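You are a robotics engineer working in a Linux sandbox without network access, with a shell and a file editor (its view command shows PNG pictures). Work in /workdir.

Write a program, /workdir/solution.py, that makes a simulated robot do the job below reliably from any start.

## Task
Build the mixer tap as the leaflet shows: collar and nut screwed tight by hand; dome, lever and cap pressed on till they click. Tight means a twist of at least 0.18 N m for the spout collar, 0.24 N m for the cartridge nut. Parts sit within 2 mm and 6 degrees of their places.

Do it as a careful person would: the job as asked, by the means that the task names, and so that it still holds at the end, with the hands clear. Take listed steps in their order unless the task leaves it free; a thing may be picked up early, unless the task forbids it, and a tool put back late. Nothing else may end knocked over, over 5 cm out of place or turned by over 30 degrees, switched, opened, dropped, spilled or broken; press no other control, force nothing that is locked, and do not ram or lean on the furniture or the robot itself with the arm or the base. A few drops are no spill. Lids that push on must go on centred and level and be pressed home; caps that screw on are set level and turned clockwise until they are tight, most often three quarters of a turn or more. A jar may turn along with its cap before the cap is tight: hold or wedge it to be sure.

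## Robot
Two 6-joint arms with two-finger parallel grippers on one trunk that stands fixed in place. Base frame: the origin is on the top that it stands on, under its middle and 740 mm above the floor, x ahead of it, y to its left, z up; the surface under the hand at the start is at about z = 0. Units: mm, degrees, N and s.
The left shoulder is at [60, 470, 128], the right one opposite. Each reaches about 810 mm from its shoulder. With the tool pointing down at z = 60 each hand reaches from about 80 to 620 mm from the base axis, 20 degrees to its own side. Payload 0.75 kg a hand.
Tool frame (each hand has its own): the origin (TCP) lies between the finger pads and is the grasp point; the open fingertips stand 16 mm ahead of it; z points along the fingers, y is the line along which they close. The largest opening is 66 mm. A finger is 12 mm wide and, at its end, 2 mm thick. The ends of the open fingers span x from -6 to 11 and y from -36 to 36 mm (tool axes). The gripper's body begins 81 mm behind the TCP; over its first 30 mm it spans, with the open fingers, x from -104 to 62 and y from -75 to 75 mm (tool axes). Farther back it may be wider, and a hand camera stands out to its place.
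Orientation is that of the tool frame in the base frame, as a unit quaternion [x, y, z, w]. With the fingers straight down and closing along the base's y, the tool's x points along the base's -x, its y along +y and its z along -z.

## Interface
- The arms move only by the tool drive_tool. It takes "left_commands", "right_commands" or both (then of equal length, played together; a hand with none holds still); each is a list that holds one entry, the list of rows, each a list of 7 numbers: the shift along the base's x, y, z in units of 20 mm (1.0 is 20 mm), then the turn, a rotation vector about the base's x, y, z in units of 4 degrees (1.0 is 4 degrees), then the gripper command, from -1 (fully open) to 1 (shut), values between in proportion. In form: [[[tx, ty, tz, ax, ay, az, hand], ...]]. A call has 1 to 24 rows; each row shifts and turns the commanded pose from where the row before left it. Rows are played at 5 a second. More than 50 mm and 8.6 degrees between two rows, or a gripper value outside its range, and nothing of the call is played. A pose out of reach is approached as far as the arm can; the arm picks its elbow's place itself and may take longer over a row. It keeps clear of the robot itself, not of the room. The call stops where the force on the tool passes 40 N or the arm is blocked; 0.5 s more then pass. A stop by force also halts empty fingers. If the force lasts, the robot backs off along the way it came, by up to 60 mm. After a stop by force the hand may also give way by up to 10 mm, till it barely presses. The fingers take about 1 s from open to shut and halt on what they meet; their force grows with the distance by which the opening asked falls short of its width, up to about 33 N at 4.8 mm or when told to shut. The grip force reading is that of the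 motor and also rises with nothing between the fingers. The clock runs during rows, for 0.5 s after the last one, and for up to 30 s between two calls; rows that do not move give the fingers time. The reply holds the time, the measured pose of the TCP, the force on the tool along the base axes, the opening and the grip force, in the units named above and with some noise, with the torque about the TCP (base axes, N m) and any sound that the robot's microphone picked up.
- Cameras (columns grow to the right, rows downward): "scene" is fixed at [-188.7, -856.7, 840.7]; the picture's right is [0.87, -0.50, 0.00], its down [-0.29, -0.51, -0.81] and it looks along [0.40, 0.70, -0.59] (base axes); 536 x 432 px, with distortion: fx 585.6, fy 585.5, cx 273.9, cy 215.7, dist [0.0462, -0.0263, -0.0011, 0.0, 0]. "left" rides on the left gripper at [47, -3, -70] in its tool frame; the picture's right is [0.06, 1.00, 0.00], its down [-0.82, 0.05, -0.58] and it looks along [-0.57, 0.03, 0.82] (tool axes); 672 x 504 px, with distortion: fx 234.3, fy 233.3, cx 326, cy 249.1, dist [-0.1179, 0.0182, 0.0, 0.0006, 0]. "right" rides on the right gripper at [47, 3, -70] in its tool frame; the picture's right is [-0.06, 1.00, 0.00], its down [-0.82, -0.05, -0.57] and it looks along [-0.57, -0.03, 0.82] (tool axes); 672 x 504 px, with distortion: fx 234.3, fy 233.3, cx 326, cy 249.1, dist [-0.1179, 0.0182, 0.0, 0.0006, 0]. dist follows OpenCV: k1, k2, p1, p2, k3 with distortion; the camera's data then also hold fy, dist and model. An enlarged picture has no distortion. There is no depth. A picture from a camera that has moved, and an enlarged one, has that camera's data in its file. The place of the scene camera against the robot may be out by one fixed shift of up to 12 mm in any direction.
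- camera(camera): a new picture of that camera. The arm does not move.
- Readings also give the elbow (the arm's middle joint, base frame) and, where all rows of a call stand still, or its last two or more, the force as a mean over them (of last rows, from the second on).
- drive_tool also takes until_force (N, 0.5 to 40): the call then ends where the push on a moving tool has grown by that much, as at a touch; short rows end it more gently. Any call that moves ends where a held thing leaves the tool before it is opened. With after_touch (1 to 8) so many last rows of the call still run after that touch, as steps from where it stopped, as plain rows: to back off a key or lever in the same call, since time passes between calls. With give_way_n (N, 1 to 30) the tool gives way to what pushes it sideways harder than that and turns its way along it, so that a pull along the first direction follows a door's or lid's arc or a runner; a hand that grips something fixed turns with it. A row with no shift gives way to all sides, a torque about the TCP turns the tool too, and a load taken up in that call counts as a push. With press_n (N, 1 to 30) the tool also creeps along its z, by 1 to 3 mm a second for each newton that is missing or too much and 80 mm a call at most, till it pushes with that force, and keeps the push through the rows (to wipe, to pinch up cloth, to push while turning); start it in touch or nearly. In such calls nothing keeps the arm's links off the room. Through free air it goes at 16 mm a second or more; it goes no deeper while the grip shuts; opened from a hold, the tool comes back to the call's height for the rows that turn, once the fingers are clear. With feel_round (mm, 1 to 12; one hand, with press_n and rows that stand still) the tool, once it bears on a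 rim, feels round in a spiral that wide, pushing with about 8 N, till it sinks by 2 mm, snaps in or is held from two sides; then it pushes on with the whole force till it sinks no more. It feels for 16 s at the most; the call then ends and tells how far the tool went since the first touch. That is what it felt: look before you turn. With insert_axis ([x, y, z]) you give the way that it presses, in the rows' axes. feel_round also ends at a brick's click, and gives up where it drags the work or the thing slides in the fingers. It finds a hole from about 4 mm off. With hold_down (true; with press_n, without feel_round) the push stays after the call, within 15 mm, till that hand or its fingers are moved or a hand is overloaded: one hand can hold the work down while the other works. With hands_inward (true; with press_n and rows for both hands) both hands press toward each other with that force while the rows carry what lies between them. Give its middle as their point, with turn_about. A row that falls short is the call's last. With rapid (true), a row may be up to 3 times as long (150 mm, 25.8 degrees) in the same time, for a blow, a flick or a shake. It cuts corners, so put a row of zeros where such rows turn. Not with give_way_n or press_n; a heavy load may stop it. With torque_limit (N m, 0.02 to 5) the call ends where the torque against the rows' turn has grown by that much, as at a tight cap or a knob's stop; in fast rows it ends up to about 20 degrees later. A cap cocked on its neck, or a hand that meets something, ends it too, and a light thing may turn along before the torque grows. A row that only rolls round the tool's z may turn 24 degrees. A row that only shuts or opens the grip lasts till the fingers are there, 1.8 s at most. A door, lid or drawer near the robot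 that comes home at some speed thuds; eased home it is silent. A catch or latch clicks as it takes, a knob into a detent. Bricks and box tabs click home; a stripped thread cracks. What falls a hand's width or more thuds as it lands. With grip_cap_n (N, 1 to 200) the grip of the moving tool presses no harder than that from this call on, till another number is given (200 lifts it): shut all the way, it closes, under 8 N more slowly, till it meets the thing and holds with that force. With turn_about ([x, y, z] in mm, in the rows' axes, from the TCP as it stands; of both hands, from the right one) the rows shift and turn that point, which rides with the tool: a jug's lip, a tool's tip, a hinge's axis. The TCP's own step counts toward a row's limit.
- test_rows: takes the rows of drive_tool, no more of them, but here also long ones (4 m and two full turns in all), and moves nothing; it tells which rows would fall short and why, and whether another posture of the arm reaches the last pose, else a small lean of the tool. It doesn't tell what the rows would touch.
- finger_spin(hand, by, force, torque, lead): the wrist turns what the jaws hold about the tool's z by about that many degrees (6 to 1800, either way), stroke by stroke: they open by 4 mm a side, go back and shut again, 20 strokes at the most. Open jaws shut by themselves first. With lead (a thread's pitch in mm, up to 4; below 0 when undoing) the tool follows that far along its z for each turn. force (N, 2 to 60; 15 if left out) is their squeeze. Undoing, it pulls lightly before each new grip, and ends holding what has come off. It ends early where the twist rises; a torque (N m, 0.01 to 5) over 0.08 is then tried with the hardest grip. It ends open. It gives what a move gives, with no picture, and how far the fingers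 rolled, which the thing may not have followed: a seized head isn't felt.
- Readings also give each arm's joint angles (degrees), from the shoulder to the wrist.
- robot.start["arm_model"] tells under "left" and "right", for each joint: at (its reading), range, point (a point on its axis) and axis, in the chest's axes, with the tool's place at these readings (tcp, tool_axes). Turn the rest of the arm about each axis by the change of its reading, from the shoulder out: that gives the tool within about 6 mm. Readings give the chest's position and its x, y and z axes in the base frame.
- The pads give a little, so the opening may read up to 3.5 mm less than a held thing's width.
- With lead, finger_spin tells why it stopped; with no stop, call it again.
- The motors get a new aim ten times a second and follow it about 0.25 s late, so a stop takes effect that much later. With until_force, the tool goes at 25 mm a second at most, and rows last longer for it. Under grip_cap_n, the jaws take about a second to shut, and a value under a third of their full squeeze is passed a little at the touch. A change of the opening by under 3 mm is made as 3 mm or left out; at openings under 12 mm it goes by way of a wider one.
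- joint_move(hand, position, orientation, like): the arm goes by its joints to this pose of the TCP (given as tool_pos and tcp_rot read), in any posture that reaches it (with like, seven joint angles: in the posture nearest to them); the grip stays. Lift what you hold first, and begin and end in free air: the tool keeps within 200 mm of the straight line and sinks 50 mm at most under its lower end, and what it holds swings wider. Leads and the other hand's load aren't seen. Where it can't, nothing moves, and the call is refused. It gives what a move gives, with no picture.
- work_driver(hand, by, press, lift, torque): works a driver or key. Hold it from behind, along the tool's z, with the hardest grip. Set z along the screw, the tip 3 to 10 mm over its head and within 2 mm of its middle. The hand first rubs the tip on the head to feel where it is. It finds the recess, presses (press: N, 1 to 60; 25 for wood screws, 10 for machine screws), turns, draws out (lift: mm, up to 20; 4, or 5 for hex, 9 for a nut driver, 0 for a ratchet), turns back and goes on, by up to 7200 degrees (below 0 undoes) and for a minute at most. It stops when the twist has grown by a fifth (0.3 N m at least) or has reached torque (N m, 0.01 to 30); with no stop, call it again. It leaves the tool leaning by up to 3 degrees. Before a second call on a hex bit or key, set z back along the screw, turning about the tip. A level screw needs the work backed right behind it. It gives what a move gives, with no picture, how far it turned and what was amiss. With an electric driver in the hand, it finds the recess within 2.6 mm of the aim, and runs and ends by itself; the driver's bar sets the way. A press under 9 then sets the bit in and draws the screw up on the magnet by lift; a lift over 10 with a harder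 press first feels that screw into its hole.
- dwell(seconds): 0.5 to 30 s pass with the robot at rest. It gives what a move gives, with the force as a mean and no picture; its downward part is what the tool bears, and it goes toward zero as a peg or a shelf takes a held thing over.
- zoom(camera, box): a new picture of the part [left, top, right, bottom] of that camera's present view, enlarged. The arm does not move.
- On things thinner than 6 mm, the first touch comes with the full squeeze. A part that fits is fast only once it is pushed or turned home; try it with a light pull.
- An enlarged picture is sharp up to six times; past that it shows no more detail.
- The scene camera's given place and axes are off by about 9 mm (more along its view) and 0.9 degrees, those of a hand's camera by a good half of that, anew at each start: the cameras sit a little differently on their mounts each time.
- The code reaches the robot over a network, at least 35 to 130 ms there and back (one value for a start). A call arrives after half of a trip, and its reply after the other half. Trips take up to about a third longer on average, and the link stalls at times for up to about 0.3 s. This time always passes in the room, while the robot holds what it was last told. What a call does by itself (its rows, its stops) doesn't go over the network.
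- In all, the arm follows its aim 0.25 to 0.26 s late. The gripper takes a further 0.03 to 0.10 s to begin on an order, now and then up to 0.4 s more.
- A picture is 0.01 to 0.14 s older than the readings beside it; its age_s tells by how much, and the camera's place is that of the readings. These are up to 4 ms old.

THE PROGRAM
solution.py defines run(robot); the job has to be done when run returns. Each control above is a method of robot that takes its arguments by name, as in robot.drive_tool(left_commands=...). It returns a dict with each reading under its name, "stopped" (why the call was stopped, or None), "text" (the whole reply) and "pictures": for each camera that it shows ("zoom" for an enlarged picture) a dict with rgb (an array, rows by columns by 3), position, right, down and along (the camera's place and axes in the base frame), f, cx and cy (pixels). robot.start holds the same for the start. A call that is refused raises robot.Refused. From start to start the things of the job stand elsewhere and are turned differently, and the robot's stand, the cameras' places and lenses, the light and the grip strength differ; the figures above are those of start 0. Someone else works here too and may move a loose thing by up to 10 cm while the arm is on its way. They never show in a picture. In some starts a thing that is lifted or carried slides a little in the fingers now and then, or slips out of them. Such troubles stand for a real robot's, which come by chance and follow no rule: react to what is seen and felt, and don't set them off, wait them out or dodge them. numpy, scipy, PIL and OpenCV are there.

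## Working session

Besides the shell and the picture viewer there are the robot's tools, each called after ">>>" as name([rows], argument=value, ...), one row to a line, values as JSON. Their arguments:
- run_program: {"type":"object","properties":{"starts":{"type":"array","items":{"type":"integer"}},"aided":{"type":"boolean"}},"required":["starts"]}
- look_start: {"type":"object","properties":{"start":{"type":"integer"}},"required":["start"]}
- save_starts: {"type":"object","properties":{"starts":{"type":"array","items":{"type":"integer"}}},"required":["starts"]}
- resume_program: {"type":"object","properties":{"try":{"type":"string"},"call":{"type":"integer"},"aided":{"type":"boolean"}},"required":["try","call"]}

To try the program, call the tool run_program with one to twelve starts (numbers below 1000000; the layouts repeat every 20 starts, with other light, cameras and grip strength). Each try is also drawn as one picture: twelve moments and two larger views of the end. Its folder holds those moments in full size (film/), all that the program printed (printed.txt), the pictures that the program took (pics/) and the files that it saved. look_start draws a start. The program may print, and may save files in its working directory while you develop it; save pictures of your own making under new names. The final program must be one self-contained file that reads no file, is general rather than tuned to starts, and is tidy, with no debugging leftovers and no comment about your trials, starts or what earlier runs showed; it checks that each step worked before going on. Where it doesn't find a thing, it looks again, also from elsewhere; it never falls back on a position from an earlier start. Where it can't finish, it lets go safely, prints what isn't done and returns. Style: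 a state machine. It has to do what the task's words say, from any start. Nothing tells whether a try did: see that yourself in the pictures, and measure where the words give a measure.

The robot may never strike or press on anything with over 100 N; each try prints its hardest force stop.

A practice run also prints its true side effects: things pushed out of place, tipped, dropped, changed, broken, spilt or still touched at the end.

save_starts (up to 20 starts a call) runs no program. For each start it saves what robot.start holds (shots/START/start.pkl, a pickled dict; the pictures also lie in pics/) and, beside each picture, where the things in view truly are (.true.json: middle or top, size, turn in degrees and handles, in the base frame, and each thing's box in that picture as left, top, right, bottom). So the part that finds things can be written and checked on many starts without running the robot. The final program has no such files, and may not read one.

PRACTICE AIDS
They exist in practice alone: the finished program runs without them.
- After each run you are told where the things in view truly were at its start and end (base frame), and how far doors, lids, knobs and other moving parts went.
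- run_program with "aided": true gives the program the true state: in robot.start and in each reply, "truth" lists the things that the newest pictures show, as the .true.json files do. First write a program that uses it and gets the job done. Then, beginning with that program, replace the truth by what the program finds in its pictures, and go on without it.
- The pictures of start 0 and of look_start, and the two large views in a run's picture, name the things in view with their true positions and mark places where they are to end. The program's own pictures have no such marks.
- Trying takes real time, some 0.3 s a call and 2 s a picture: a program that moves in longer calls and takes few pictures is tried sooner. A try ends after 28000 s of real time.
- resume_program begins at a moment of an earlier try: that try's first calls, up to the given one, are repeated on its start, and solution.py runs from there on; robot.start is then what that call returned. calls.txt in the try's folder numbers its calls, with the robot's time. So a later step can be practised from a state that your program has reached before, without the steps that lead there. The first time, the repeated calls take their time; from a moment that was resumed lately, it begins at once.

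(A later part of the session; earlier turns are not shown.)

```bash
cd /workdir && cat src/g_shape.py src/h_parts.py src/i_search.py
```

```text
# ---------------------------------------------------------------- fitting a part's edges to pictures

class Shape:
    """The edges of a part: a turned body (its section as radius, height) and rods or bars on it."""

    def __init__(self, section, extras=(), skip=()):
        self.section, self.extras = np.array(section, float), list(extras)
        runs = np.roll(self.section, -1, 0) - self.section
        bends = np.array([between(np.r_[a, 0], np.r_[b, 0]) for a, b in zip(np.roll(runs, 1, 0), runs)])
        self.circles = [(r, z) for (r, z), bend in zip(self.section, bends) if bend > 30 and r > 1 and (r, z) not in skip]
        self.walls = [(a + share * run, unit([run[1], -run[0]])) for a, run in zip(self.section, runs) if run[1] > 0
                      for share in (np.arange(int(size(run) / 2.5) + 1) + 0.5) / (int(size(run) / 2.5) + 1)]
        self.radius, self.low, self.high = self.section[:, 0].max(), self.section[:, 1].min(), self.section[:, 1].max()
        body = np.zeros((int(10 * (self.high - self.low)) + 21, int(10 * self.radius) + 21), np.uint8)
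        outline = np.round((self.section - [0, self.low]) * 10 + 10).astype(np.int32)
        self.body = cv2.erode(cv2.fillPoly(body, [outline], 1), np.ones((3, 3)))
        self.solids = [drum(self.radius, self.low, self.high)] + self.extras
        self.skin = np.vstack([solid.skin(10.0) for solid in self.solids])
        self.middle = (self.skin.min(0) + self.skin.max(0)) / 2
        self.core = (self.low + self.high) / 2 * Z
        self.hull = np.array([r * along(angle) + z * Z for r, z in self.section for angle in range(0, 360, 20)])
        top = self.section[self.section[:, 1] == self.high, 0]
        self.face, self.halo = (np.array([r * along(angle) + self.high * Z for angle in range(0, 360, 20)])
                                for r in (max(top.mean(), top.max() - 3), self.radius + 4))
        self.pivot = (self.high if self.high < 30 else self.core[2]) * Z
        self.turned = Shape(section, skip=skip) if extras else self
        self.sketches = {}

    def stepped(self, T, step):
        """A pose after a small shift and turn along the part's own axes."""
        return T @ shifted(turned(np.eye(4), step[3:], self.pivot), step[:3])

    def contains(self, points):
        row = np.clip((points[..., 2] - self.low) * 10 + 10.5, 0, self.body.shape[0] - 1).astype(int)
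        column = np.clip(np.hypot(points[..., 0], points[..., 1]) * 10 + 10.5, 12, self.body.shape[1] - 1).astype(int)
        return np.any([self.body[row, column] > 0] + [extra.distance(points) < -0.3 for extra in self.extras], 0)

    def edges(self, eye):
        """Points on the edges that show from an eye in the part's own frame, and their normals."""
        points, runs = [], []
        for r, z in self.circles:
            angles = np.radians(np.linspace(0, 360, int(2 * r) + 8, endpoint=False))
            points.append(np.c_[r * np.cos(angles), r * np.sin(angles), np.full_like(angles, z)])
            runs.append(np.c_[-np.sin(angles), np.cos(angles), 0 * angles])
        for (r, z), (out, up) in self.walls:
            cosine = (r - up * (eye[2] - z) / out) / (size(eye[:2]) + 1e-9)
            for angle in np.degrees(np.arccos(cosine)) * np.array([-1, 1]) if abs(cosine) < 1 else ():
                way = along(heading(eye) + angle)
                points.append([r * way + z * Z])
                runs.append([np.cross(out * way + up * Z, eye - r * way - z * Z)])
        for extra in self.extras:
            for a, b in extra.lines(eye):
                shares = np.linspace(0.04, 0.96, int(size(b - a) / 3) + 2)
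                points.append(a + np.outer(shares, b - a))
                runs.append(np.tile(b - a, (len(shares), 1)))
        points, runs = np.vstack(points), np.vstack(runs)
        rays = unit(eye - points)
        shown = ~self.contains(points[:, None] + rays[:, None] * np.geomspace(0.4, 90, 44)[:, None]).any(1)
        return points[shown], unit(np.cross(runs, rays))[shown]

    def sketch(self, eye):
        """Fewer and rougher edges of a turned body, which are kept for eyes at the same angle to it."""
        angle = 3 * round(between(eye - self.core, Z) / 3)
        if angle not in self.sketches:
            points, normals = self.edges(self.core + 350 * rot(angle * Y) @ Z)
            some = np.linspace(0, len(points) - 1, min(90, len(points))).astype(int)
            self.sketches[angle] = points[some], normals[some]
        R = rot(heading(eye) * Z)
        return [vectors @ R.T for vectors in self.sketches[angle]]


def visible_edges(shape, T, view, screens):
    """The part's edges that neither the fingers nor other solids hide from a view."""
    points, normals = shape.edges(carry(inverse(T), view.eye))
    points, normals = carry(T, points), normals @ T[:3, :3].T
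    shown = view.shows(view.pixels(points))
    if screens:
        samples = points[:, None] + unit(view.eye - points)[:, None] * np.geomspace(2, 120, 24)[:, None]
        for solid in screens:
            shown &= solid.distance(samples).min(1) > 0
    return points[shown], normals[shown]


def edge_strength(view, points, normals, offsets):
    """How sharp an edge the picture has at each offset along the normals, from 0 to 1."""
    runs = unit(np.cross(normals, view.eye - points))
    pixel = size(view.eye - points.mean(0)) / view.f[0]
    step = offsets[1] - offsets[0]
    extra = int(np.ceil(4 * pixel / step)) + 1
    line = points[:, None] + normals[:, None] * (offsets[0] + step * np.arange(-extra, len(offsets) + extra))[:, None]
    colours = sum(view.read(view.tones, view.pixels(line + runs[:, None] * s)) for s in (-0.8, -0.27, 0.27, 0.8)) / 4
    fine, broad = (gaussian_filter1d(colours, max(0.5, width * pixel / step), 1, order=1) for width in (0.7, 2.0))
    sharp = np.maximum(np.linalg.norm(fine, axis=-1) - np.linalg.norm(broad, axis=-1), 0)[:, extra:-extra] * pixel / step
    return sharp / (sharp + 0.012)


class Evidence:
    """The edges that pictures have near those of a part in a supposed pose."""

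    def __init__(self, shape, views, T, span, screens):
        self.step = max(0.08, span / 50)
        self.offsets = np.arange(-span, span, self.step)
        found = [(view, *visible_edges(shape, T, view, screens)) for view in views]
        found = [(points, normals, edge_strength(view, points, normals, self.offsets))
                 for view, points, normals in found if len(points) > 5]
        self.count = sum(len(points) for points, _, _ in found)
        if found:
            points, normals, self.strength = (np.vstack(column) for column in zip(*found))
            points, normals = carry(inverse(T), points) - shape.pivot, normals @ T[:3, :3]
            self.slopes = np.c_[normals, np.radians(np.cross(points, normals))]

    def _look_up(self, table, steps):
        cells = np.round((steps @ self.slopes.T - self.offsets[0]) / self.step).astype(int)
        return table[np.arange(self.count), np.clip(cells, 0, len(self.offsets) - 1)]

    def draw_in(self, steps, widths, before, spread):
        """Lets each of many small changes of the pose settle on the nearest edges."""
        squares = (self.slopes[:, :, None] * self.slopes[:, None]).reshape(-1, 36)
        for width in widths:
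            mass, moment = (gaussian_filter1d(self.strength * factor, width / self.step, 1, mode="constant") * 2.5 * width
                            for factor in (1, self.offsets))
            aims, weights = moment / (mass + 1e-9), mass / (mass + 0.08) / (3 * width) ** 2
            for _ in range(3):
                weight = self._look_up(weights, steps)
                pull = (weight * self._look_up(aims, steps)) @ self.slopes - before / spread ** 2
                steps = np.linalg.solve((weight @ squares).reshape(-1, 6, 6) + np.diag(spread ** -2), pull[..., None])[..., 0]
        return steps

    def scores(self, steps):
        near = maximum_filter1d(self.strength, 2 * round(0.3 / self.step) + 1, 1)
        return self._look_up(near, steps).mean(1) - near.mean() / 2


class Fit:
    """The pose near a guess at which a part's edges agree best with the pictures.

    spread tells how far off the guess may be along each of its own axes (mm) and about it (degrees).
    """

    def __init__(self, shape, views, guess, spread=(2, 2, 2, 3, 3, 3), screens=()):
        self.T, self.score, self.count = guess, 0.0, 0
        spread = np.array(spread, float)
        reach = spread[:3].max() + np.radians(spread[3:].max()) * shape.radius / 2
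        evidence = Evidence(shape, views, guess, 2.5 * reach + 1.5, screens)
        if not evidence.count:
            return
        chance, steps, best = np.random.default_rng(0), np.zeros((1, 6)), -np.inf
        for scatter, width in ((1.1, max(0.6, reach / 4)), (0.7, 0.7), (0.6, 0.5), (0.4, 0.5)):
            tries = steps[chance.integers(len(steps), size=160)] + chance.normal(size=(160, 6)) * spread * scatter
            steps = evidence.draw_in(np.vstack([steps, tries]), np.geomspace(width, 0.35, 3), np.zeros(6), 2 * spread)
            merits, kept = evidence.scores(steps) - 0.004 * np.square(steps / spread).sum(1), []
            for _ in range(6):
                kept.append(steps[merits.argmax()])
                merits[np.abs((steps - kept[-1]) @ evidence.slopes.T).mean(1) < 0.3] = -np.inf
            steps = np.array(kept)
        for total in steps[:3]:
            T = shape.stepped(guess, total)
            for widths in ((0.6, 0.45, 0.35), (0.3, 0.25)):
                close = Evidence(shape, views, T, 3.0, screens)
                if not close.count:
                    break
                step = close.draw_in(np.zeros((1, 6)), widths, total, 2 * spread)
                T, total, score = shape.stepped(T, step[0]), total + step[0], float(close.scores(step)[0])
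            else:
                merit = score - 0.004 * np.square(total / spread).sum()
                if merit > best:
                    self.T, self.score, self.count, best = T, score, close.count, merit


def pinpoint(shape, views, guess, screens):
    """The fit from a rough guess, whose lean may be well off."""
    fits = []
    for axis in directions(18, 18):
        T = shape.stepped(guess, np.r_[0, 0, 0, rotvec(upright_to(axis))])
        fits.append(Fit(shape.turned, views, T, (2.5, 2.5, 2.5, 6, 6, 0.01), screens))
        if fits[-1].score > 0.55:
            break
    return Fit(shape.turned, views, max(fits, key=lambda fit: fit.score).T, (1, 1, 1.5, 3, 3, 0.01), screens)


# ---------------------------------------------------------------- the parts

def tube(inner, outer, bottom, top, chamfer):
    return [(inner + chamfer, bottom), (outer, bottom), (outer, top - chamfer), (outer - chamfer, top),
            (inner + chamfer, top), (inner, top - chamfer), (inner, bottom + chamfer)]


COLUMN = Shape([(0, 116), (0, 50), (29, 50), (29, 54), (26, 54), (26, 90), (22, 90), (22, 161.8), (20.8, 163),
                (19.2, 163), (18, 161.8), (18, 116)])
RING = Shape(tube(22.4, 26, 0, 5, 0.8))
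SPOUT = Shape(tube(22.4, 26, 0, 48, 1.0),
              [rod(10.3, [-26, 0, 21], [-148, 0, 65.5]), drum(13, 42, 82).placed(pose(-160 * X))])
COLLAR = Shape(tube(22.4, 26.1, 0, 14, 0.9))
CARTRIDGE = Shape([(0, 4.7), (17.5, 4.7), (17.5, 39), (12, 39), (12, 63.4), (0, 63.4)],
                  [box([-4.3, -4.3, 63.4], [4.3, 4.3, 87])])
NUT = Shape([(12.4, 0), (17.4, 0), (17.4, 11.3), (20.6, 11.3), (20.6, 21.2), (19.8, 22), (13.4, 22), (12.4, 21)])
DOME = Shape([(23.3, 0), (26, 0), (26, 12), (25.7, 14.1), (24.9, 16), (23.7, 17.7), (22, 18.9), (20.1, 19.7), (18, 20),
              (13.6, 20), (13.6, 17.4), (23.3, 17.4)])
LEVER = Shape([(0, 0), (19, 0), (19, 24.5), (17, 26.5), (4.8, 26.5), (3.8, 25.5), (3.8, 20), (0, 20)],
              [Solid(pose([-58.4, 0, 29], rot(12 * Y)), [44, 7.9, 3], False)])
CAP = Shape([(0, 0), (9.5, 0), (9.5, 7.9), (8, 9.4), (0, 9.4)])
NEST = Shape([(18.5, 4), (19, 4), (19, 12), (18.5, 12)], skip=[(19, 4), (19, 12)])


class Part:
    """A part, with what the leaflet says of it and where it is believed to be.

    seat and entry are the heights of its own origin when it is home and when it first meets the tap;
    grip is the height on it where the pads go, and turn its angle when home (None if that is free).
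    """

    def __init__(self, name, shape, seat, entry, grip, width, turn=None, lift=20.0, twist=None, tint="grey", stand=0.0):
        self.name, self.shape, self.seat, self.entry = name, shape, seat, entry
        self.grip, self.width, self.turn, self.lift, self.twist = grip, width, turn, lift, twist
        self.tint, self.stand, self.T, self.mounted = tint, stand, None, False

    def solids(self):
        return [solid.placed(self.T) for solid in self.shape.solids]

    def at(self, height, turn=0.0):
        """Its pose on the tap's axis."""
        return pose(height * Z, rot((turn if self.turn is None else self.turn) * Z))


def leaflet_parts():
    return [Part("lower slide ring", RING, 90, 163, 2.5, 52, stand=12),
            Part("spout", SPOUT, 95, 163, 42, 52, turn=0, lift=62),
            Part("upper slide ring", RING, 143, 163, 2.5, 52, stand=12),
            Part("collar", COLLAR, 148.5, 163, 9.5, 52, twist=0.18),
            Part("cartridge", CARTRIDGE, 113.5, 163, 60, 24, turn=-90, tint="blue", stand=5),
            Part("nut", NUT, 153, 200, 19, 41, twist=0.24, tint="brass"),
            Part("dome", DOME, 163, 200, 9.5, 52),
            Part("lever", LEVER, 183.5, 200, 14, 38, turn=0, lift=35),
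            Part("cap", CAP, 210, 214.5, 6.5, 19, stand=12)]


# ---------------------------------------------------------------- searching the table

LEAFLET_LEAN = 36.0


def directions(step, widest):
    """Unit vectors about step degrees apart that lean from z by no more than widest."""
    return [rot(tilt * along(turn)) @ Z for tilt in np.arange(0, widest + 1e-6, step)
            for turn in np.linspace(0, 360, max(1, round(360 * np.sin(np.radians(tilt)) / step)), endpoint=False)]


def warmth(view, pixels):
    """How much redder than the grey slab the picture is: wood has about 0.4."""
    tones = view.read(view.tones, pixels)
    return tones[..., 0] - tones[..., 2] - view.arm.white


def unhidden(eye, points, screens):
    samples = points[..., None, :] + (eye - points)[..., None, :] * np.linspace(0.0, 0.9, 22)[:, None]
    return np.all([solid.distance(samples).min(-1) > 0 for solid in screens], 0)


def find_leaflet(views):
    """The room that the leaflet's stand takes up, found by the straight foot of its grey face; None if it isn't seen."""
    grid = level_grid(BOARD_HALF[0], 380, -480, 480, 0, 2.0)
    pixels = [view.pixels(grid) for view in views]
    shown = np.array([view.shows(where) for view, where in zip(views, pixels)])
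    grey = (np.array([np.abs(warmth(view, where)) < 0.2 for view, where in zip(views, pixels)]) & shown).sum(0)
    grey = cv2.morphologyEx(np.uint8(grey > 0.5 * shown.sum(0)), cv2.MORPH_CLOSE, np.ones((3, 3)))
    count, labels, stats, _ = cv2.connectedComponentsWithStats(cv2.morphologyEx(grey, cv2.MORPH_OPEN, np.ones((21, 21))))
    if count < 2:
        return None
    face = labels == 1 + stats[1:, cv2.CC_STAT_AREA].argmax()
    columns = np.flatnonzero(face.any(0))
    foot = grid[face.argmax(0)[columns], columns]
    slope, offset = theilslopes(foot[:, 0], foot[:, 1])[:2]
    ends = foot[np.abs(foot[:, 0] - slope * foot[:, 1] - offset) < 8][[0, -1], 1]
    place = np.array([offset + slope * ends.mean() - 2, ends.mean(), 0])
    half = (ends[1] - ends[0]) / 2 * np.hypot(1, slope) + 4
    stand = pose(place, rot(-np.degrees(np.arctan(slope)) * Z) @ rot(LEAFLET_LEAN * Y))
    return box([0, -half, -20], [150, half, 335]).placed(stand)


class Search:
    """Pictures laid flat on the table, in which the parts' outlines are looked for tile by tile."""

    CELL, TILE, LEVEL, RIM = 1.5, 30, 24.0, 60

    def __init__(self, views, board, screens):
        self.views, self.screens = views, screens
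        self.grid = level_grid(-360, 405, -540, 540, self.LEVEL, self.CELL)
        self.ground = np.float32(BOARD_TOP * (board.distance(self.grid * [1, 1, 0.25]) < 0))
        self.fields, warmths, self.worths = (np.array(column) for column in zip(*map(self._lay_flat, views)))
        best = np.argsort(-self.worths, 0)[:3]
        self.warmth = np.median(np.take_along_axis(warmths * (self.worths > 0), best, 0), 0)
        spots = slice(self.RIM + self.TILE // 2, -self.RIM, self.TILE)
        self.tiles = [(middle, self.views_of(middle)) for middle in self.grid[spots, spots].reshape(-1, 3)]

    def _lay_flat(self, view):
        """For each cell: its edge (strength and doubled angle) and its greyness, its warmth, and its worth."""
        pixels = view.pixels(self.grid)
        tones, shown, warm = view.read(view.tones, pixels), view.shows(pixels), warmth(view, pixels)
        rough, down, across = self.grid[::5, ::5], *np.gradient(pixels[::5, ::5], axis=(0, 1))
        worth = np.sqrt(np.abs(down[..., 0] * across[..., 1] - down[..., 1] * across[..., 0]))
        worth *= unit(view.eye - rough)[..., 2] * unhidden(view.eye, rough, self.screens + view.screens)
        worth = cv2.resize(worth.astype(np.float32), shown.shape[::-1]) * shown
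        fine, broad = (cv2.Sobel(image, -1, 0, 1) / 8 + 1j * cv2.Sobel(image, -1, 1, 0) / 8
                       for image in (tones, blur(tones, 2.0)))
        sharp = np.maximum(np.linalg.norm(fine, axis=-1) - np.linalg.norm(broad, axis=-1), 0)
        doubled = np.square(fine).sum(-1)
        edge = doubled / (np.abs(doubled) + 1e-9) * sharp / (sharp + 0.02) * (worth > 0)
        layers = blur(edge.real, 0.7) + 1j * blur(edge.imag, 0.7), -np.where(worth > 0, np.clip(warm, 0, 0.55), 0.45)
        return np.array(layers, np.complex64), warm, worth

    def _windows(self, points, span):
        """The first cells of the squares of that many cells that have these points in their middles."""
        cells = np.round((points[..., :2] - self.grid[0, 0, :2]) / self.CELL).astype(int) - span // 2
        return np.moveaxis(np.clip(cells, 0, np.array(self.grid.shape[:2]) - span), -1, 0)

    def _round(self, maps, place):
        i, j = self._windows(place, 48)
        return maps[..., i:i + 48:3, j:j + 48:3]

    def views_of(self, place, most=3):
        """The numbers of the pictures that show a place best, from different sides."""
        worths = self._round(self.worths, place).reshape(len(self.views), -1)
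        worths = worths.mean(1) * (worths > 0).mean(1) ** 4
        chosen = []
        while len(chosen) < most and worths.max() > 0.5:
            chosen.append(worths.argmax())
            worths = worths * [min(1, between(view.eye - place, self.views[chosen[-1]].eye - place) / 15)
                               for view in self.views]
        return chosen

    def _slide(self, part, T, index, span):
        """How well an outline and a grey top agree with one picture, for each shift over a square."""
        eye, shape = self.views[index].eye, part.shape.turned
        points, normals = shape.sketch(carry(inverse(T), eye))
        normals, greyness = normals @ T[:3, :3].T, (part.tint == "grey" and T[2, 2] > 0.7) / len(shape.face)
        weights = np.r_[np.exp(-2j * np.arctan2(normals[:, 1], normals[:, 0])) / len(points),
                        np.repeat([greyness, -greyness], len(shape.face))]
        layers = 1 * (np.arange(len(weights)) >= len(points))
        points = carry(T, np.vstack([points, shape.face, shape.halo]))
        i, j = self._windows(eye + (points - eye) * ((self.LEVEL - eye[2]) / (points[:, 2:] - eye[2])), span)
        windows = sliding_window_view(self.fields[index], (span, span), (1, 2))[layers, i, j]
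        return np.tensordot(weights.astype(np.complex64), windows, 1).real

    def _in_tile(self, part, middle, chosen, axes):
        """The best score of a part's turned body in one tile, and its pose; it should rest on something."""
        best, margin, lifts, shape = (-1.0, None), 10, np.arange(-12.0, 15, 2.0), part.shape
        for axis in axes:
            R = upright_to(axis)
            T = pose(middle * [1, 1, 0] - R @ shape.core, R)
            T = raised(T, BOARD_TOP - carry(T, shape.hull)[:, 2].min())
            feet = carry(T, shape.hull)
            feet = feet[feet[:, 2] < 2 * BOARD_TOP]
            ground = sliding_window_view(self.ground, (self.TILE, self.TILE))[tuple(self._windows(feet, self.TILE))]
            afloat = lifts[:, None, None] - (ground - feet[:, 2, None, None]).max(0)
            afloat = np.minimum(np.abs(afloat), np.abs(afloat - part.stand * (axis[2] > 0.99) * (ground.min(0) > 0)))
            total = -0.03 * np.clip(afloat - 1, 0, 8) - 0.002 * min(25, between(axis, Z))
            for index in chosen:
                ray = carry(T, shape.core) - self.views[index].eye
                cells = np.clip(np.round(np.outer(lifts, ray[:2] / -ray[2]) / self.CELL), -margin, margin).astype(int)
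                slid = sliding_window_view(self._slide(part, T, index, self.TILE + 2 * margin), total.shape[1:])
                total += slid[cells[:, 0] + margin, cells[:, 1] + margin] / len(chosen)
            if total.max() > best[0]:
                k, *cell = np.unravel_index(total.argmax(), total.shape)
                best = total.max(), shifted(T, np.r_[(np.array(cell) - self.TILE // 2) * self.CELL, lifts[k]])
        return best

    def _swung(self, shape, T):
        """The part turned about its own axis so that its bar lies on a grey band, and how clear that band is."""
        bar, chosen = shape.extras[0], self.views_of(T[:3, 3], 4)
        line = carry(bar.T, np.outer(np.linspace(-0.7, 0.7, 12), bar.half[1] * Z if bar.is_round else bar.half[0] * X))
        poses, merits = [T @ pose(R=rot(angle * Z)) for angle in range(0, 360, 2)], np.zeros(180)
        points = np.array([carry(P, line) for P in poses])
        for view in (self.views[index] for index in chosen):
            aside = 17 * unit(np.cross(points[:, -1:] - points[:, :1], points - view.eye))
            left, middle, right = (warmth(view, view.pixels(points + side * aside)) for side in (-1, 0, 1))
            merits += (np.clip(np.minimum(left, right) - middle, -0.1, 0.3) * view.shows(view.pixels(points))).mean(1)
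        merits = gaussian_filter1d(merits / max(1, len(chosen)), 1.5, mode="wrap")
        return merits.max(), poses[merits.argmax()]

    def find(self, part, taken, widest):
        """The best score and pose for a part that leans by up to widest, clear of the solids that are taken."""
        tinted = {"blue": self.warmth < -0.4, "brass": self.warmth > 0.75}.get(part.tint, self.ground > -1)
        tiles = [tile for tile in self.tiles if len(tile[1]) > 1 and self._round(tinted, tile[0]).mean() > 0.03]
        for step, most in ((45, 16), (12.5, 5)):
            found = [(*self._in_tile(part, *tile, directions(step, widest)), tile) for tile in tiles]
            found = [one for one in found if clearance(carry(one[1], part.shape.core), taken) > 0.5 * part.shape.radius]
            found = sorted(found, key=lambda one: -one[0])[:most]
            tiles = [tile for _, _, tile in found]
        found = [(score, T) for score, T, _ in found]
        if part.tint == "grey" and part.shape.extras:
            found = [(score + 2 * merit - 0.3, T) for score, T in found for merit, T in [self._swung(part.shape, T)]]
        self.runners = sorted(found, key=lambda one: -one[0])
        return max(found, key=lambda one: one[0], default=(0.0, None))
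```

```bash
cd /workdir && cat src/j_handle.py src/l_screw.py src/z_dev.py exp/common.py exp/e12.py
```

```text
# ---------------------------------------------------------------- taking and setting parts

def grasp_pose(part, T, yaw, lean):
    """The tool's pose that holds a part standing at T."""
    R = upright_to(T[:3, 2]) @ hand_axes(yaw, lean)
    return pose(carry(T, part.grip * Z) - R @ PAD, R)


def strain(arm, q):
    """How awkward a posture is."""
    stretch = arm.chain.stretch(arm.chain.tool(q))
    return (q[3] / 60) ** 2 + (max(0, 50 - q[4]) / 20) ** 2 + (max(0, stretch - 540) / 30) ** 2


def cost_at(arm, T, opening, solids, least):
    """The strain of holding the tool there, and of being near things; infinite if it won't do."""
    q = arm.posture(T)
    if q is None:
        return np.inf
    room = clearance(carry(T, hand_points(opening)), solids)
    return strain(arm, q) + (max(0, least + 5 - room) / 4) ** 2 if room > least else np.inf


def setting_turn(arm, part, held):
    """The cost and the best angle for setting a part that is held so in the tool."""
    solids = arm.rig.solids["slab"] + [drum(min(18, part.width / 2 - 6), SLAB_TOP, COLUMN_TOP)]
    inward = bearing(arm, np.zeros(3)) - heading((inverse(held))[:3, 1]) + 90
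    turns = [part.turn] if part.turn is not None else inward + np.arange(-45, 46, 15)
    return min((sum(cost_at(arm, part.at(height, turn) @ inverse(held), part.width, solids, 2)
                    for height in (part.entry + 24, part.seat + 5)) / 2, turn) for turn in turns)


def plan_grasp(rig, part, arms=None, leans=range(15, 56, 5), yaws=range(-90, 91, 15)):
    """The arm and the tool's pose to take a part with, so that it can also be set on the tap."""
    around = rig.obstacles([part.name, part.name + " stand"]) + part.solids()[1:]
    plans = []
    for arm in arms or rig.arms:
        for lean in leans:
            for yaw in bearing(arm, part.T[:3, 3]) + np.array(yaws):
                T = grasp_pose(part, part.T, yaw, lean)
                cost = (lean / 35) ** 2 + cost_at(arm, T, min(OPEN, part.width + 16), around, 1)
                if cost < np.inf and arm.posture(raised(T, part.lift + 15)) is not None:
                    plans.append((cost, arm, T))
    plans = sorted(plans, key=lambda plan: plan[0])
    best = (np.inf, None, None)
    for cost, arm, T in plans:
        if cost < best[0]:
            cost += setting_turn(arm, part, inverse(T) @ part.T)[0]
            best = min(best, (cost, arm, T), key=lambda plan: plan[0])
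    return best[1:]


def viewpoint(arm, target, distance, yaws=(0, -30, 30, -60, 60), leans=(10, 20, 30, 40, 50)):
    """A posture from which this hand's camera has the target in clear view; None if there is none."""
    solids = arm.rig.obstacles() + arm.other.solids()
    options = []
    for lean in leans:
        for yaw in yaws:
            for farther in (0, 50, 100):
                T = arm.facing(target, distance + farther, bearing(arm, target) + yaw, lean)
                q = arm.posture(T)
                if q is not None and clearance(arm.outline(q), solids) > 20:
                    options.append((strain(arm, q) / 3 + abs(lean - leans[0]) / 15 + abs(yaw - yaws[0]) / 30 + farther / 40, q))
                    break
    return next((q for _, q in sorted(options, key=lambda option: option[0])[:6] if arm.route(q)), None)


def frame_for(shape, T, margin):
    return (carry(T, shape.skin)[::3, None] + margin * np.vstack([np.eye(3), -np.eye(3)])).reshape(-1, 3)


# ---------------------------------------------------------------- turning a part on the tap

STROKE_LEAN = 22.0
PITCH = 1.5
THREAD_LENGTH = 4.2


def hand_yaw(T):
    return wrap(heading(T[:3, 1]) - 90)


class Winder:
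    """Turns a part that sits on the tap about the tap's axis, stroke by stroke."""

    def __init__(self, arm, part, height):
        self.arm, self.part, self.height = arm, part, height
        self.ahead = bearing(arm, np.zeros(3))
        self.half = next((half for half in range(58, 10, -4)
                          if all(arm.posture(raised(self.hold(side * half), 5)) is not None for side in (-1, 1))), 10)
        self.bias = np.zeros(3)

    def hold(self, swing):
        """The tool's pose on the part, swung aside from the line from the shoulder."""
        return grasp_pose(self.part, self.part.at(self.height), self.ahead + swing, STROKE_LEAN)

    @property
    def swing(self):
        return wrap(hand_yaw(self.arm.tool) - self.ahead)

    def reach(self):
        """Brings the open hand down round the part."""
        self.arm.jaws = min(OPEN, self.part.width + 15)
        self.arm.travel(self.arm.posture(raised(self.hold(0), 22)), rest=0)
        self.arm.glide(self.hold(0), 6, rest=0)

    def regrip(self, swing):
        """Opens, swings round and closes squarely, since a grip off the middle drags the tap along."""
        arm, start = self.arm, self.swing
        arm.jaws, arm.trim = min(OPEN, self.part.width + 15), np.zeros(6)
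        swings = start + (swing - start) * eased(abs(swing - start) / 9.2)
        arm.follow(arm.postures(shifted(self.hold(angle), self.bias) for angle in swings), rest=1, wait=1)
        self.bias += 0.7 * (carry(self.hold(swing), PAD) - carry(arm.tool, PAD))
        follow_tap(arm.rig, arm.picture())
        for _ in range(3):
            miss = carry(self.hold(swing), PAD) - carry(arm.tool, PAD)
            say('   regrip', len(arm.rig.robot.log) - 1, round(swing), miss, 'bias', self.bias, 'home', arm.rig.solids['board'][0].T[:2, 3])
            if size(miss[:2]) < 1.5 and abs(miss[2]) < 2.0:
                break
            arm.nudge(miss)
        arm.set_jaws(0, rest=2)
        say('   closed', carry(arm.tool, PAD), arm.reads('contact_force'), arm.reads('opening'))
        if abs(arm.reads("opening") - self.part.width + 1.5) > 3:
            raise Setback(f"the {self.part.name} is not between the fingers")

    def turn(self, angle, **options):
        """Turns the hand as it stands; tells whether it got all the way."""
        arm, start = self.arm, self.arm.tool
        try:
            arm.follow(arm.postures(turned(start, share * angle * Z, np.zeros(3))
                                    for share in eased(abs(angle) / 9.2)), rest=0, **options)
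        except Stopped:
            return False
        finally:
            say('   turned', round(wrap(hand_yaw(arm.tool) - hand_yaw(start)), 1), carry(arm.tool, PAD), 'F', arm.reads('contact_force'), 'M', arm.reads('wrist_torque'))
        return True

    def is_tight(self):
        """Turns on by small steps while bearing down on the tap, and feels whether the twist builds up."""
        if self.swing < 40 - self.half:
            self.regrip(20.0)
        arm, start, twists = self.arm, self.arm.tool, []
        for step in range(1, 14):
            arm.follow(arm.postures([turned(start, -3 * step * Z, np.zeros(3))]), 1, [min(8, 2 * step)])
            twists.append(float(arm.reads("wrist_torque")[2]))
            say('   tighten', step, round(wrap(hand_yaw(arm.tool) - hand_yaw(start)), 1), 'F', arm.reads('contact_force'), 'M', arm.reads('wrist_torque'), 'J6', round(lag(arm)[5], 2))
            if step > 1 and min(twists[-2:]) > self.part.twist + 0.16 or step > 5 and max(twists[-3:]) < 0.16:
                break
        arm.follow([arm.q], rest=1)
        return min(twists[-2:]) > self.part.twist + 0.12

    def screw(self):
        """Runs the part down its thread till it is tight."""
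        for _ in range(int(2.2 * 360 * THREAD_LENGTH / PITCH / (2 * self.half))):
            self.regrip(self.half)
            if not self.turn(-2 * self.half, torque_limit=0.28) and self.is_tight():
                return
            self.height = max(self.part.seat, self.height - (self.half - self.swing) / 360 * PITCH)
        raise Setback(f"the {self.part.name} does not get tight")


# ================================================================ development only
import pickle, time, traceback
np.set_printoptions(precision=2, suppress=True, linewidth=170)
LOG = open('log.txt', 'w')
def say(*a):
    print(*a, file=LOG, flush=True)
class Rec:
    def __init__(s, robot):
        s._r = robot; s.start = robot.start; s.Refused = robot.Refused; s.log = [('start', {}, s._lite(robot.start))]; s.notes = []
    def _lite(s, r):
        r = dict(r); r['pictures'] = {k: {a: b for a, b in p.items() if a != 'rgb'} for k, p in r.get('pictures', {}).items()}; return r
    def __getattr__(s, n):
        def f(**kw):
            r = getattr(s._r, n)(**kw); s.log.append((n, kw, s._lite(r)))
            t = [l for l in r['text'].split('\n') if l and not l.startswith(('left', 'right', 'chest', 'time_s', 'taken', 'truth'))]
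            if t and n not in ('camera', 'zoom'): say('   #', len(s.log) - 1, n, ' | '.join(t)[:300])
            return r
        return f
    def dump(s): pickle.dump(s.log, open('log.pkl', 'wb')); pickle.dump(s.notes, open('notes.pkl', 'wb'))
VIEWS = []
_old_view = Arm._view
def _new_view(self, picture):
    v = _old_view(self, picture); VIEWS.append((len(self.rig.robot.log) - 1, v, self.tool_at(v.q), float(self.reads('opening')))); return v
Arm._view = _new_view
def dump_views(rig):
    pickle.dump(dict(views={i: dict(T=v.T, q=v.q, hand=v.arm.hand, tool=v.T @ inverse(v.arm.mount), opening=o) for i, v, T, o in VIEWS},
                     arms={a.hand: dict(offsets=a.offsets, base=a.base, mount=a.mount, sightings=a.sightings, trim=a.trim) for a in rig.arms},
                     slab=(rig.slab.image, rig.slab.known)), open('state.pkl', 'wb'))
def truth(rig, name):
    for n, kw, r in rig.robot.log[::-1]:
        t = [t for t in r.get('truth') or [] if t['name'] == name]
        if t: return t
def origin(rig):
    return np.array([*[t for t in rig.robot.start['truth'] if t['name'] == 'tap body'][0]['centre'][:2], 0.])
def run(robot):
    robot = Rec(robot); rig = Rig(robot)
    try: main(rig)
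    except Exception: print(traceback.format_exc()[-900:]); say(traceback.format_exc())
    finally: robot.dump(); dump_views(rig)
import os, collections
TIMES = collections.Counter()
_old_call = Rig.call
def _new_call(self, name, **kw):
    t = time.time()
    try: return _old_call(self, name, **kw)
    finally: TIMES[name] += time.time() - t; TIMES['n_' + name] += 1
Rig.call = _new_call
RESUME = None
def checkpoint(rig, name):
    n = len(rig.robot.log) - 1 + (rig.calls0 if hasattr(rig, 'calls0') else 0)
    d = dict(n=n, start={k: v for k, v in rig.start.items()}, slab=(rig.slab.image, rig.slab.known),
             solids={k: [(s.T, s.half, s.is_round) for s in v] for k, v in rig.solids.items()},
             arms=[{k: v for k, v in a.__dict__.items() if k not in ('rig', 'chain')} for a in rig.arms],
             parts=[{k: v for k, v in p.__dict__.items() if k in ('T', 'mounted')} for p in rig.parts], extra=getattr(rig, 'extra', None), reading=rig.robot._lite(rig.reading))
    pickle.dump(d, open(f'ck_{name}.pkl', 'wb')); say('CHECKPOINT', name, 'call', n, 'time', rig.reading['time_s'], 'real', round(time.time() - T0))
def restore(robot, path):
    d = pickle.load(open(path, 'rb')); now = robot.start; robot.start = d['start']; rig = Rig(robot); rig.calls0 = d['n']
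    rig.reading = now if 'left_tool_pos' in now else d['reading']
    rig.slab.image, rig.slab.known = d['slab']; rig.solids = {k: [Solid(*s) for s in v] for k, v in d['solids'].items()}
    for a, s in zip(rig.arms, d['arms']): a.__dict__.update(s)
    for p, s in zip(rig.parts, d['parts']): p.__dict__.update(s)
    rig.extra = d['extra']
    return rig
def origin(rig):
    return np.array([*[t for t in rig.start['truth'] if t['name'] == 'tap body'][0]['centre'][:2], 0.])
T0 = time.time()
def run(robot):
    robot = Rec(robot); rig = restore(robot, RESUME) if RESUME else Rig(robot)
    try: main(rig)
    except Exception: print(traceback.format_exc()[-600:]); say(traceback.format_exc())
    finally: robot.dump(); dump_views(rig); say('real', round(time.time() - T0), 'cpu', round(time.process_time()), {k: round(v) for k, v in TIMES.items()})
NAMES = {'lower slide ring': 'slide ring', 'upper slide ring': 'slide ring', 'spout': 'tap spout', 'collar': 'spout collar', 'cartridge': 'tap cartridge', 'nut': 'cartridge nut', 'dome': 'dome cover', 'lever': 'tap lever', 'cap': 'lever cap'}
def from_truth(rig):
    o = origin(rig)
    for p in rig.parts:
        ts = sorted([t for t in rig.start['truth'] if t['name'] == NAMES[p.name]], key=lambda t: t['centre'][0]); t = ts[-1] if p.name.startswith('upper') else ts[0]
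        c = np.array(t['centre']) - o; R = np.eye(3)
        if p.name == 'spout': R = rot(-1.7 * Y)
        if p.name == 'lever': R = rot(-2.5 * Y)
        if p.name == 'cartridge': R = rot(t['yaw'] * Z) @ rot(10.4 * X)
        mid = p.shape.middle if p.name not in ('cap', 'cartridge') else np.array([0, 0, 2. if p.name == 'cap' else 43.5])
        p.T = pose(c - R @ mid, R); rig.solids[p.name] = p.solids()
    leaflet_truth(rig)
    rig.solids['nest'] = [box([-55, -185, 0], [-5, -135, 24])]
def st(T): return np.r_[T[:3, 3], rotvec(T[:3, :3])]
def tell(arm, tag, part=None):
    say(f'{tag:12s}', len(arm.rig.robot.log) - 1, 'part' if part else 'tool', st(arm.tool @ arm.held) if part else st(arm.tool), 'F', arm.reads('contact_force'), 'M', arm.reads('wrist_torque'), 'open', arm.reads('opening'), arm.reads('grasp_force'))
def examine(arm, part, **kw):
    arm.travel(viewpoint(arm, carry(part.T, part.shape.middle), 170, **kw), rest=4)
    v = arm.close_up(frame_for(part.shape, part.T, 10)); f = Fit(part.shape, [v], part.T, (2, 2, 0.7, 1, 1, 2))
    say('examine', part.name, gap(f.T, part.T), round(f.score, 2), f.count); part.T = f.T; arm.rig.solids[part.name] = part.solids()
def take(rig, part, **kw):
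    t = time.time(); arm, T = plan_grasp(rig, part, **kw); say('plan', part.name, arm.hand, heading(T[:3, 1]) - 90, between(T[:3, 2], -Z), round(time.time() - t, 1))
    held = inverse(T) @ part.T; arm.jaws = OPEN
    if kw.get('park', size(arm.other.tool[:2, 3] - part.T[:2, 3]) < 260): park(arm.other)
    examine(arm, part); T = part.T @ inverse(held)
    arm.jaws = min(OPEN, part.width + 16)
    up = part.shape.high - part.grip + 18
    arm.travel(arm.posture(raised(T, up)), rest=0)
    ok = arm.come_down(T, PAD, (1.2, 0.8), drop=up - 5); say('  miss', gap(T, arm.tool), ok)
    arm.set_jaws(0, rest=5); arm.held = inverse(arm.tool) @ part.T; tell(arm, 'closed', part)
    del rig.solids[part.name]
    arm.glide(raised(arm.tool, part.lift), 5, rest=3); tell(arm, 'lifted', part)
    arm.cargo = carry(arm.held, part.shape.skin)
    in_hand(arm, part)
    return arm
def in_hand(arm, part):
    T = arm.tool @ arm.held; v = arm.close_up(frame_for(part.shape, T, 6)); tool = v.T @ inverse(arm.mount)
    c = Fit(COLUMN, [v], np.eye(4), (1, 1, 1, .05, .05, .05), screens=[drum(27, *(T[2, 3] + np.array([part.shape.low, part.shape.high])))] if part.shape is not RING else ()) if size(T[:2, 3]) < 20 else None
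    if c: say('  column', c.T[:3, 3], round(c.score, 2), c.count)
    f = Fit(part.shape, [v], tool @ arm.held, (1.5, 1.5, 1.5, 3, 3, 2)); held = inverse(tool) @ f.T
    say('in hand', part.name, gap(held, arm.held), round(f.score, 2), f.count); arm.held = held
def watch(arm, part, go=True):
    o = arm.other
    if go and size(o.tool[:2, 3]) > 200:
        q = viewpoint(o, np.array([0, 0, 130.]), 230, leans=(40, 50, 30), yaws=(0, -30, 30))
        o.travel(q, rest=4)
    v = o.close_up(np.array([[x, y, z] for x in (-40, 40) for y in (-40, 40) for z in (80, 230)]))
    if part is not None:
        T = arm.tool @ arm.held; f = Fit(part.shape, [v], T, screens=arm.rig.solids['column'][:1] + [drum(21.5, 90, 163)]); say('  watch', st(f.T), 'vs own', gap(f.T, T), round(f.score, 2))
def hover(arm, part, ahead=None):
    rig = arm.rig
    turn = setting_turn(arm, part, arm.held)[1]; say('turn', turn)
    if ahead is not None: turn = bearing(arm, np.zeros(3)) + ahead - yaw_of(inverse(arm.held))
    goal = lambda z: part.at(z, turn) @ inverse(arm.held)
    arm.travel(arm.posture(goal(part.entry + 14)), step=22, rest=3); tell(arm, 'over', part); follow_tap(rig, arm.picture()); in_hand(arm, part)
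    return goal
def let_go(arm, part, back=45):
    part.T = arm.tool @ arm.held; part.mounted = True
    arm.set_jaws(min(OPEN, part.width + 16), rest=6); arm.cargo = np.zeros((0, 3)); tell(arm, 'opened')
    arm.rig.solids[part.name] = part.solids(); withdraw(arm)

def lag(arm):
    return arm.chain.joints(arm.aim, arm.q) - arm.q

def withdraw(arm):
    T = arm.tool; way = unit(-T[:3, 2] + 0.3 * unit((arm.shoulder - T[:3, 3]) * [1, 1, 0]) * 0)
    for back in range(20, 120, 5):
        if clearance(carry(shifted(T, back * way), hand_points(arm.jaws)), arm.rig.obstacles()) > 16: break
    arm.glide(shifted(T, back * way), 10, rest=0)
def yaw_of(T): return heading(T[:3, 1]) - 90
def leaflet_truth(rig):
    t = [t for t in rig.start['truth'] if t['name'] == 'mixer tap leaflet'][0]; R = rot((t['yaw'] + 90) * Z)
    foot = pose((np.array(t['centre']) - origin(rig)) * [1, 1, 0] - 96.5 * R[:, 0], R @ rot(36 * Y))
    rig.solids['leaflet'] = [box([0, -215, -60], [100, 215, 335]).placed(foot)]
def press(arm, part, forces):
    T = arm.tool; P = T @ arm.held; q = arm.posture(shifted(T, -P[:3, 3] * [1, 1, 0]), arm.q); last = 0; point = arm.held[:3, 3]
    for f in forces:
        fs = np.linspace(last, f, 4)[1:]; last = f
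        try: arm.follow([q] * 3, 2, fs, point)
        finally: tell(arm, f'press {f}', part)
def enter(arm, part, goal, z, depth=6):
    ok = arm.come_down(goal(z + 2), arm.held[:3, 3], (0.6, 0.8)); tell(arm, f'hover {ok}', part)
    arm.nudge(-(depth + 2) * Z, rows=4); tell(arm, 'entered', part)
def tr(rig, *names):
    for n in names: say('   truth', n, [(t['centre'], t['yaw'], t['tilt'], t['foot_top_z']) for t in truth(rig, n) or []])
TIP = np.array([8.0, 0, 17])
def thumb(arm, part, top, opening, forces, yaw=0):
    R = hand_axes(bearing(arm, np.zeros(3)) + yaw, 25); T = pose(top * Z - R @ TIP, R)
    arm.glide(raised(arm.tool, top + 16 - carry(arm.tool, TIP)[2]), 6, rest=0); arm.jaws = opening; arm.glide(raised(T, 16), 8, rest=0)
    arm.come_down(raised(T, 1.5), TIP, (1.2, 1.0)); q = arm.posture(T, arm.q); last = 0
    for f in forces:
        fs = np.linspace(last, f, 4)[1:]; last = f
        try: arm.follow([q] * 3, 1, fs, TIP)
        finally: say('thumb', f, carry(arm.tool, TIP), 'F', arm.reads('contact_force'), 'M', arm.reads('wrist_torque'), arm.reads('opening'))
    arm.glide(raised(T, 25), 6)
def main(rig):
    views = survey(rig); say('survey', rig.reading['time_s'], round(time.time() - T0), [len(a.sightings) for a in rig.arms])
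    o = origin(rig)
    rig.solids["unseen"] = [box([-260, -480, 0], [190, 480, 110]), box([190, -480, 0], [600, 480, 290])]
    for arm in rig.arms[::-1]:
        s = np.sign(arm.shoulder[1]); park(arm.other)
        for x, y, yaw, lean, d in [(160, 110, -25, 32, 330), (120, 260, 0, 22, 330), (-100, 230, 0, 8, 330), (20, 290, -70, 5, 300)]:
            q = arm.posture(arm.facing(np.array([x, s * y, 12.]), d, s * yaw, lean, aside=5))
            if q is None or arm.route(q) is None: say('no view', arm.hand, x, y); continue
            arm.travel(q, rest=4); arm.picture()
    del rig.solids['unseen']; leaflet_truth(rig); checkpoint(rig, 'seen')
    things = {}
    for n, kw, r in rig.robot.log:
        for t in r.get('truth') or []: things[t['name'], round(t['centre'][0] / 30) if t['name'] == 'slide ring' else 0] = t
    ts = [t for t in things.values() if t['name'] in NAMES.values()]
    for i, t in enumerate(ts):
        c = np.array(t['centre']) - o; r = min(60, max(t['size']) / 2)
        rig.solids[str(i)] = [box([c[0] - r, c[1] - r, 0], [c[0] + r, c[1] + r, t['foot_top_z'][1]])]
    for t in sorted(ts, key=lambda t: -t['centre'][1]):
        if t['name'] in ('slide ring', 'tap spout', 'lever cap') and (rig.start['truth'][0]['centre'][0] + int(rig.start['left_tool_pos'][0])) % 3: continue
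        c = np.array(t['centre']) - o; arm = rig.arms[int(c[1] < 60)]; park(arm.other)
        q = viewpoint(arm, c, 170, leans=(20, 30, 10, 40, 50))
        if q is None: say('no viewpoint', t['name']); continue
        arm.travel(q, rest=4); arm.picture(); r = max(t['size']) / 2 + 14
        arm.close_up(c + r * np.vstack([np.eye(3), -np.eye(3)])); rig.robot.notes.append((len(rig.robot.log) - 1, t))
    say('end', rig.reading['time_s'])
```

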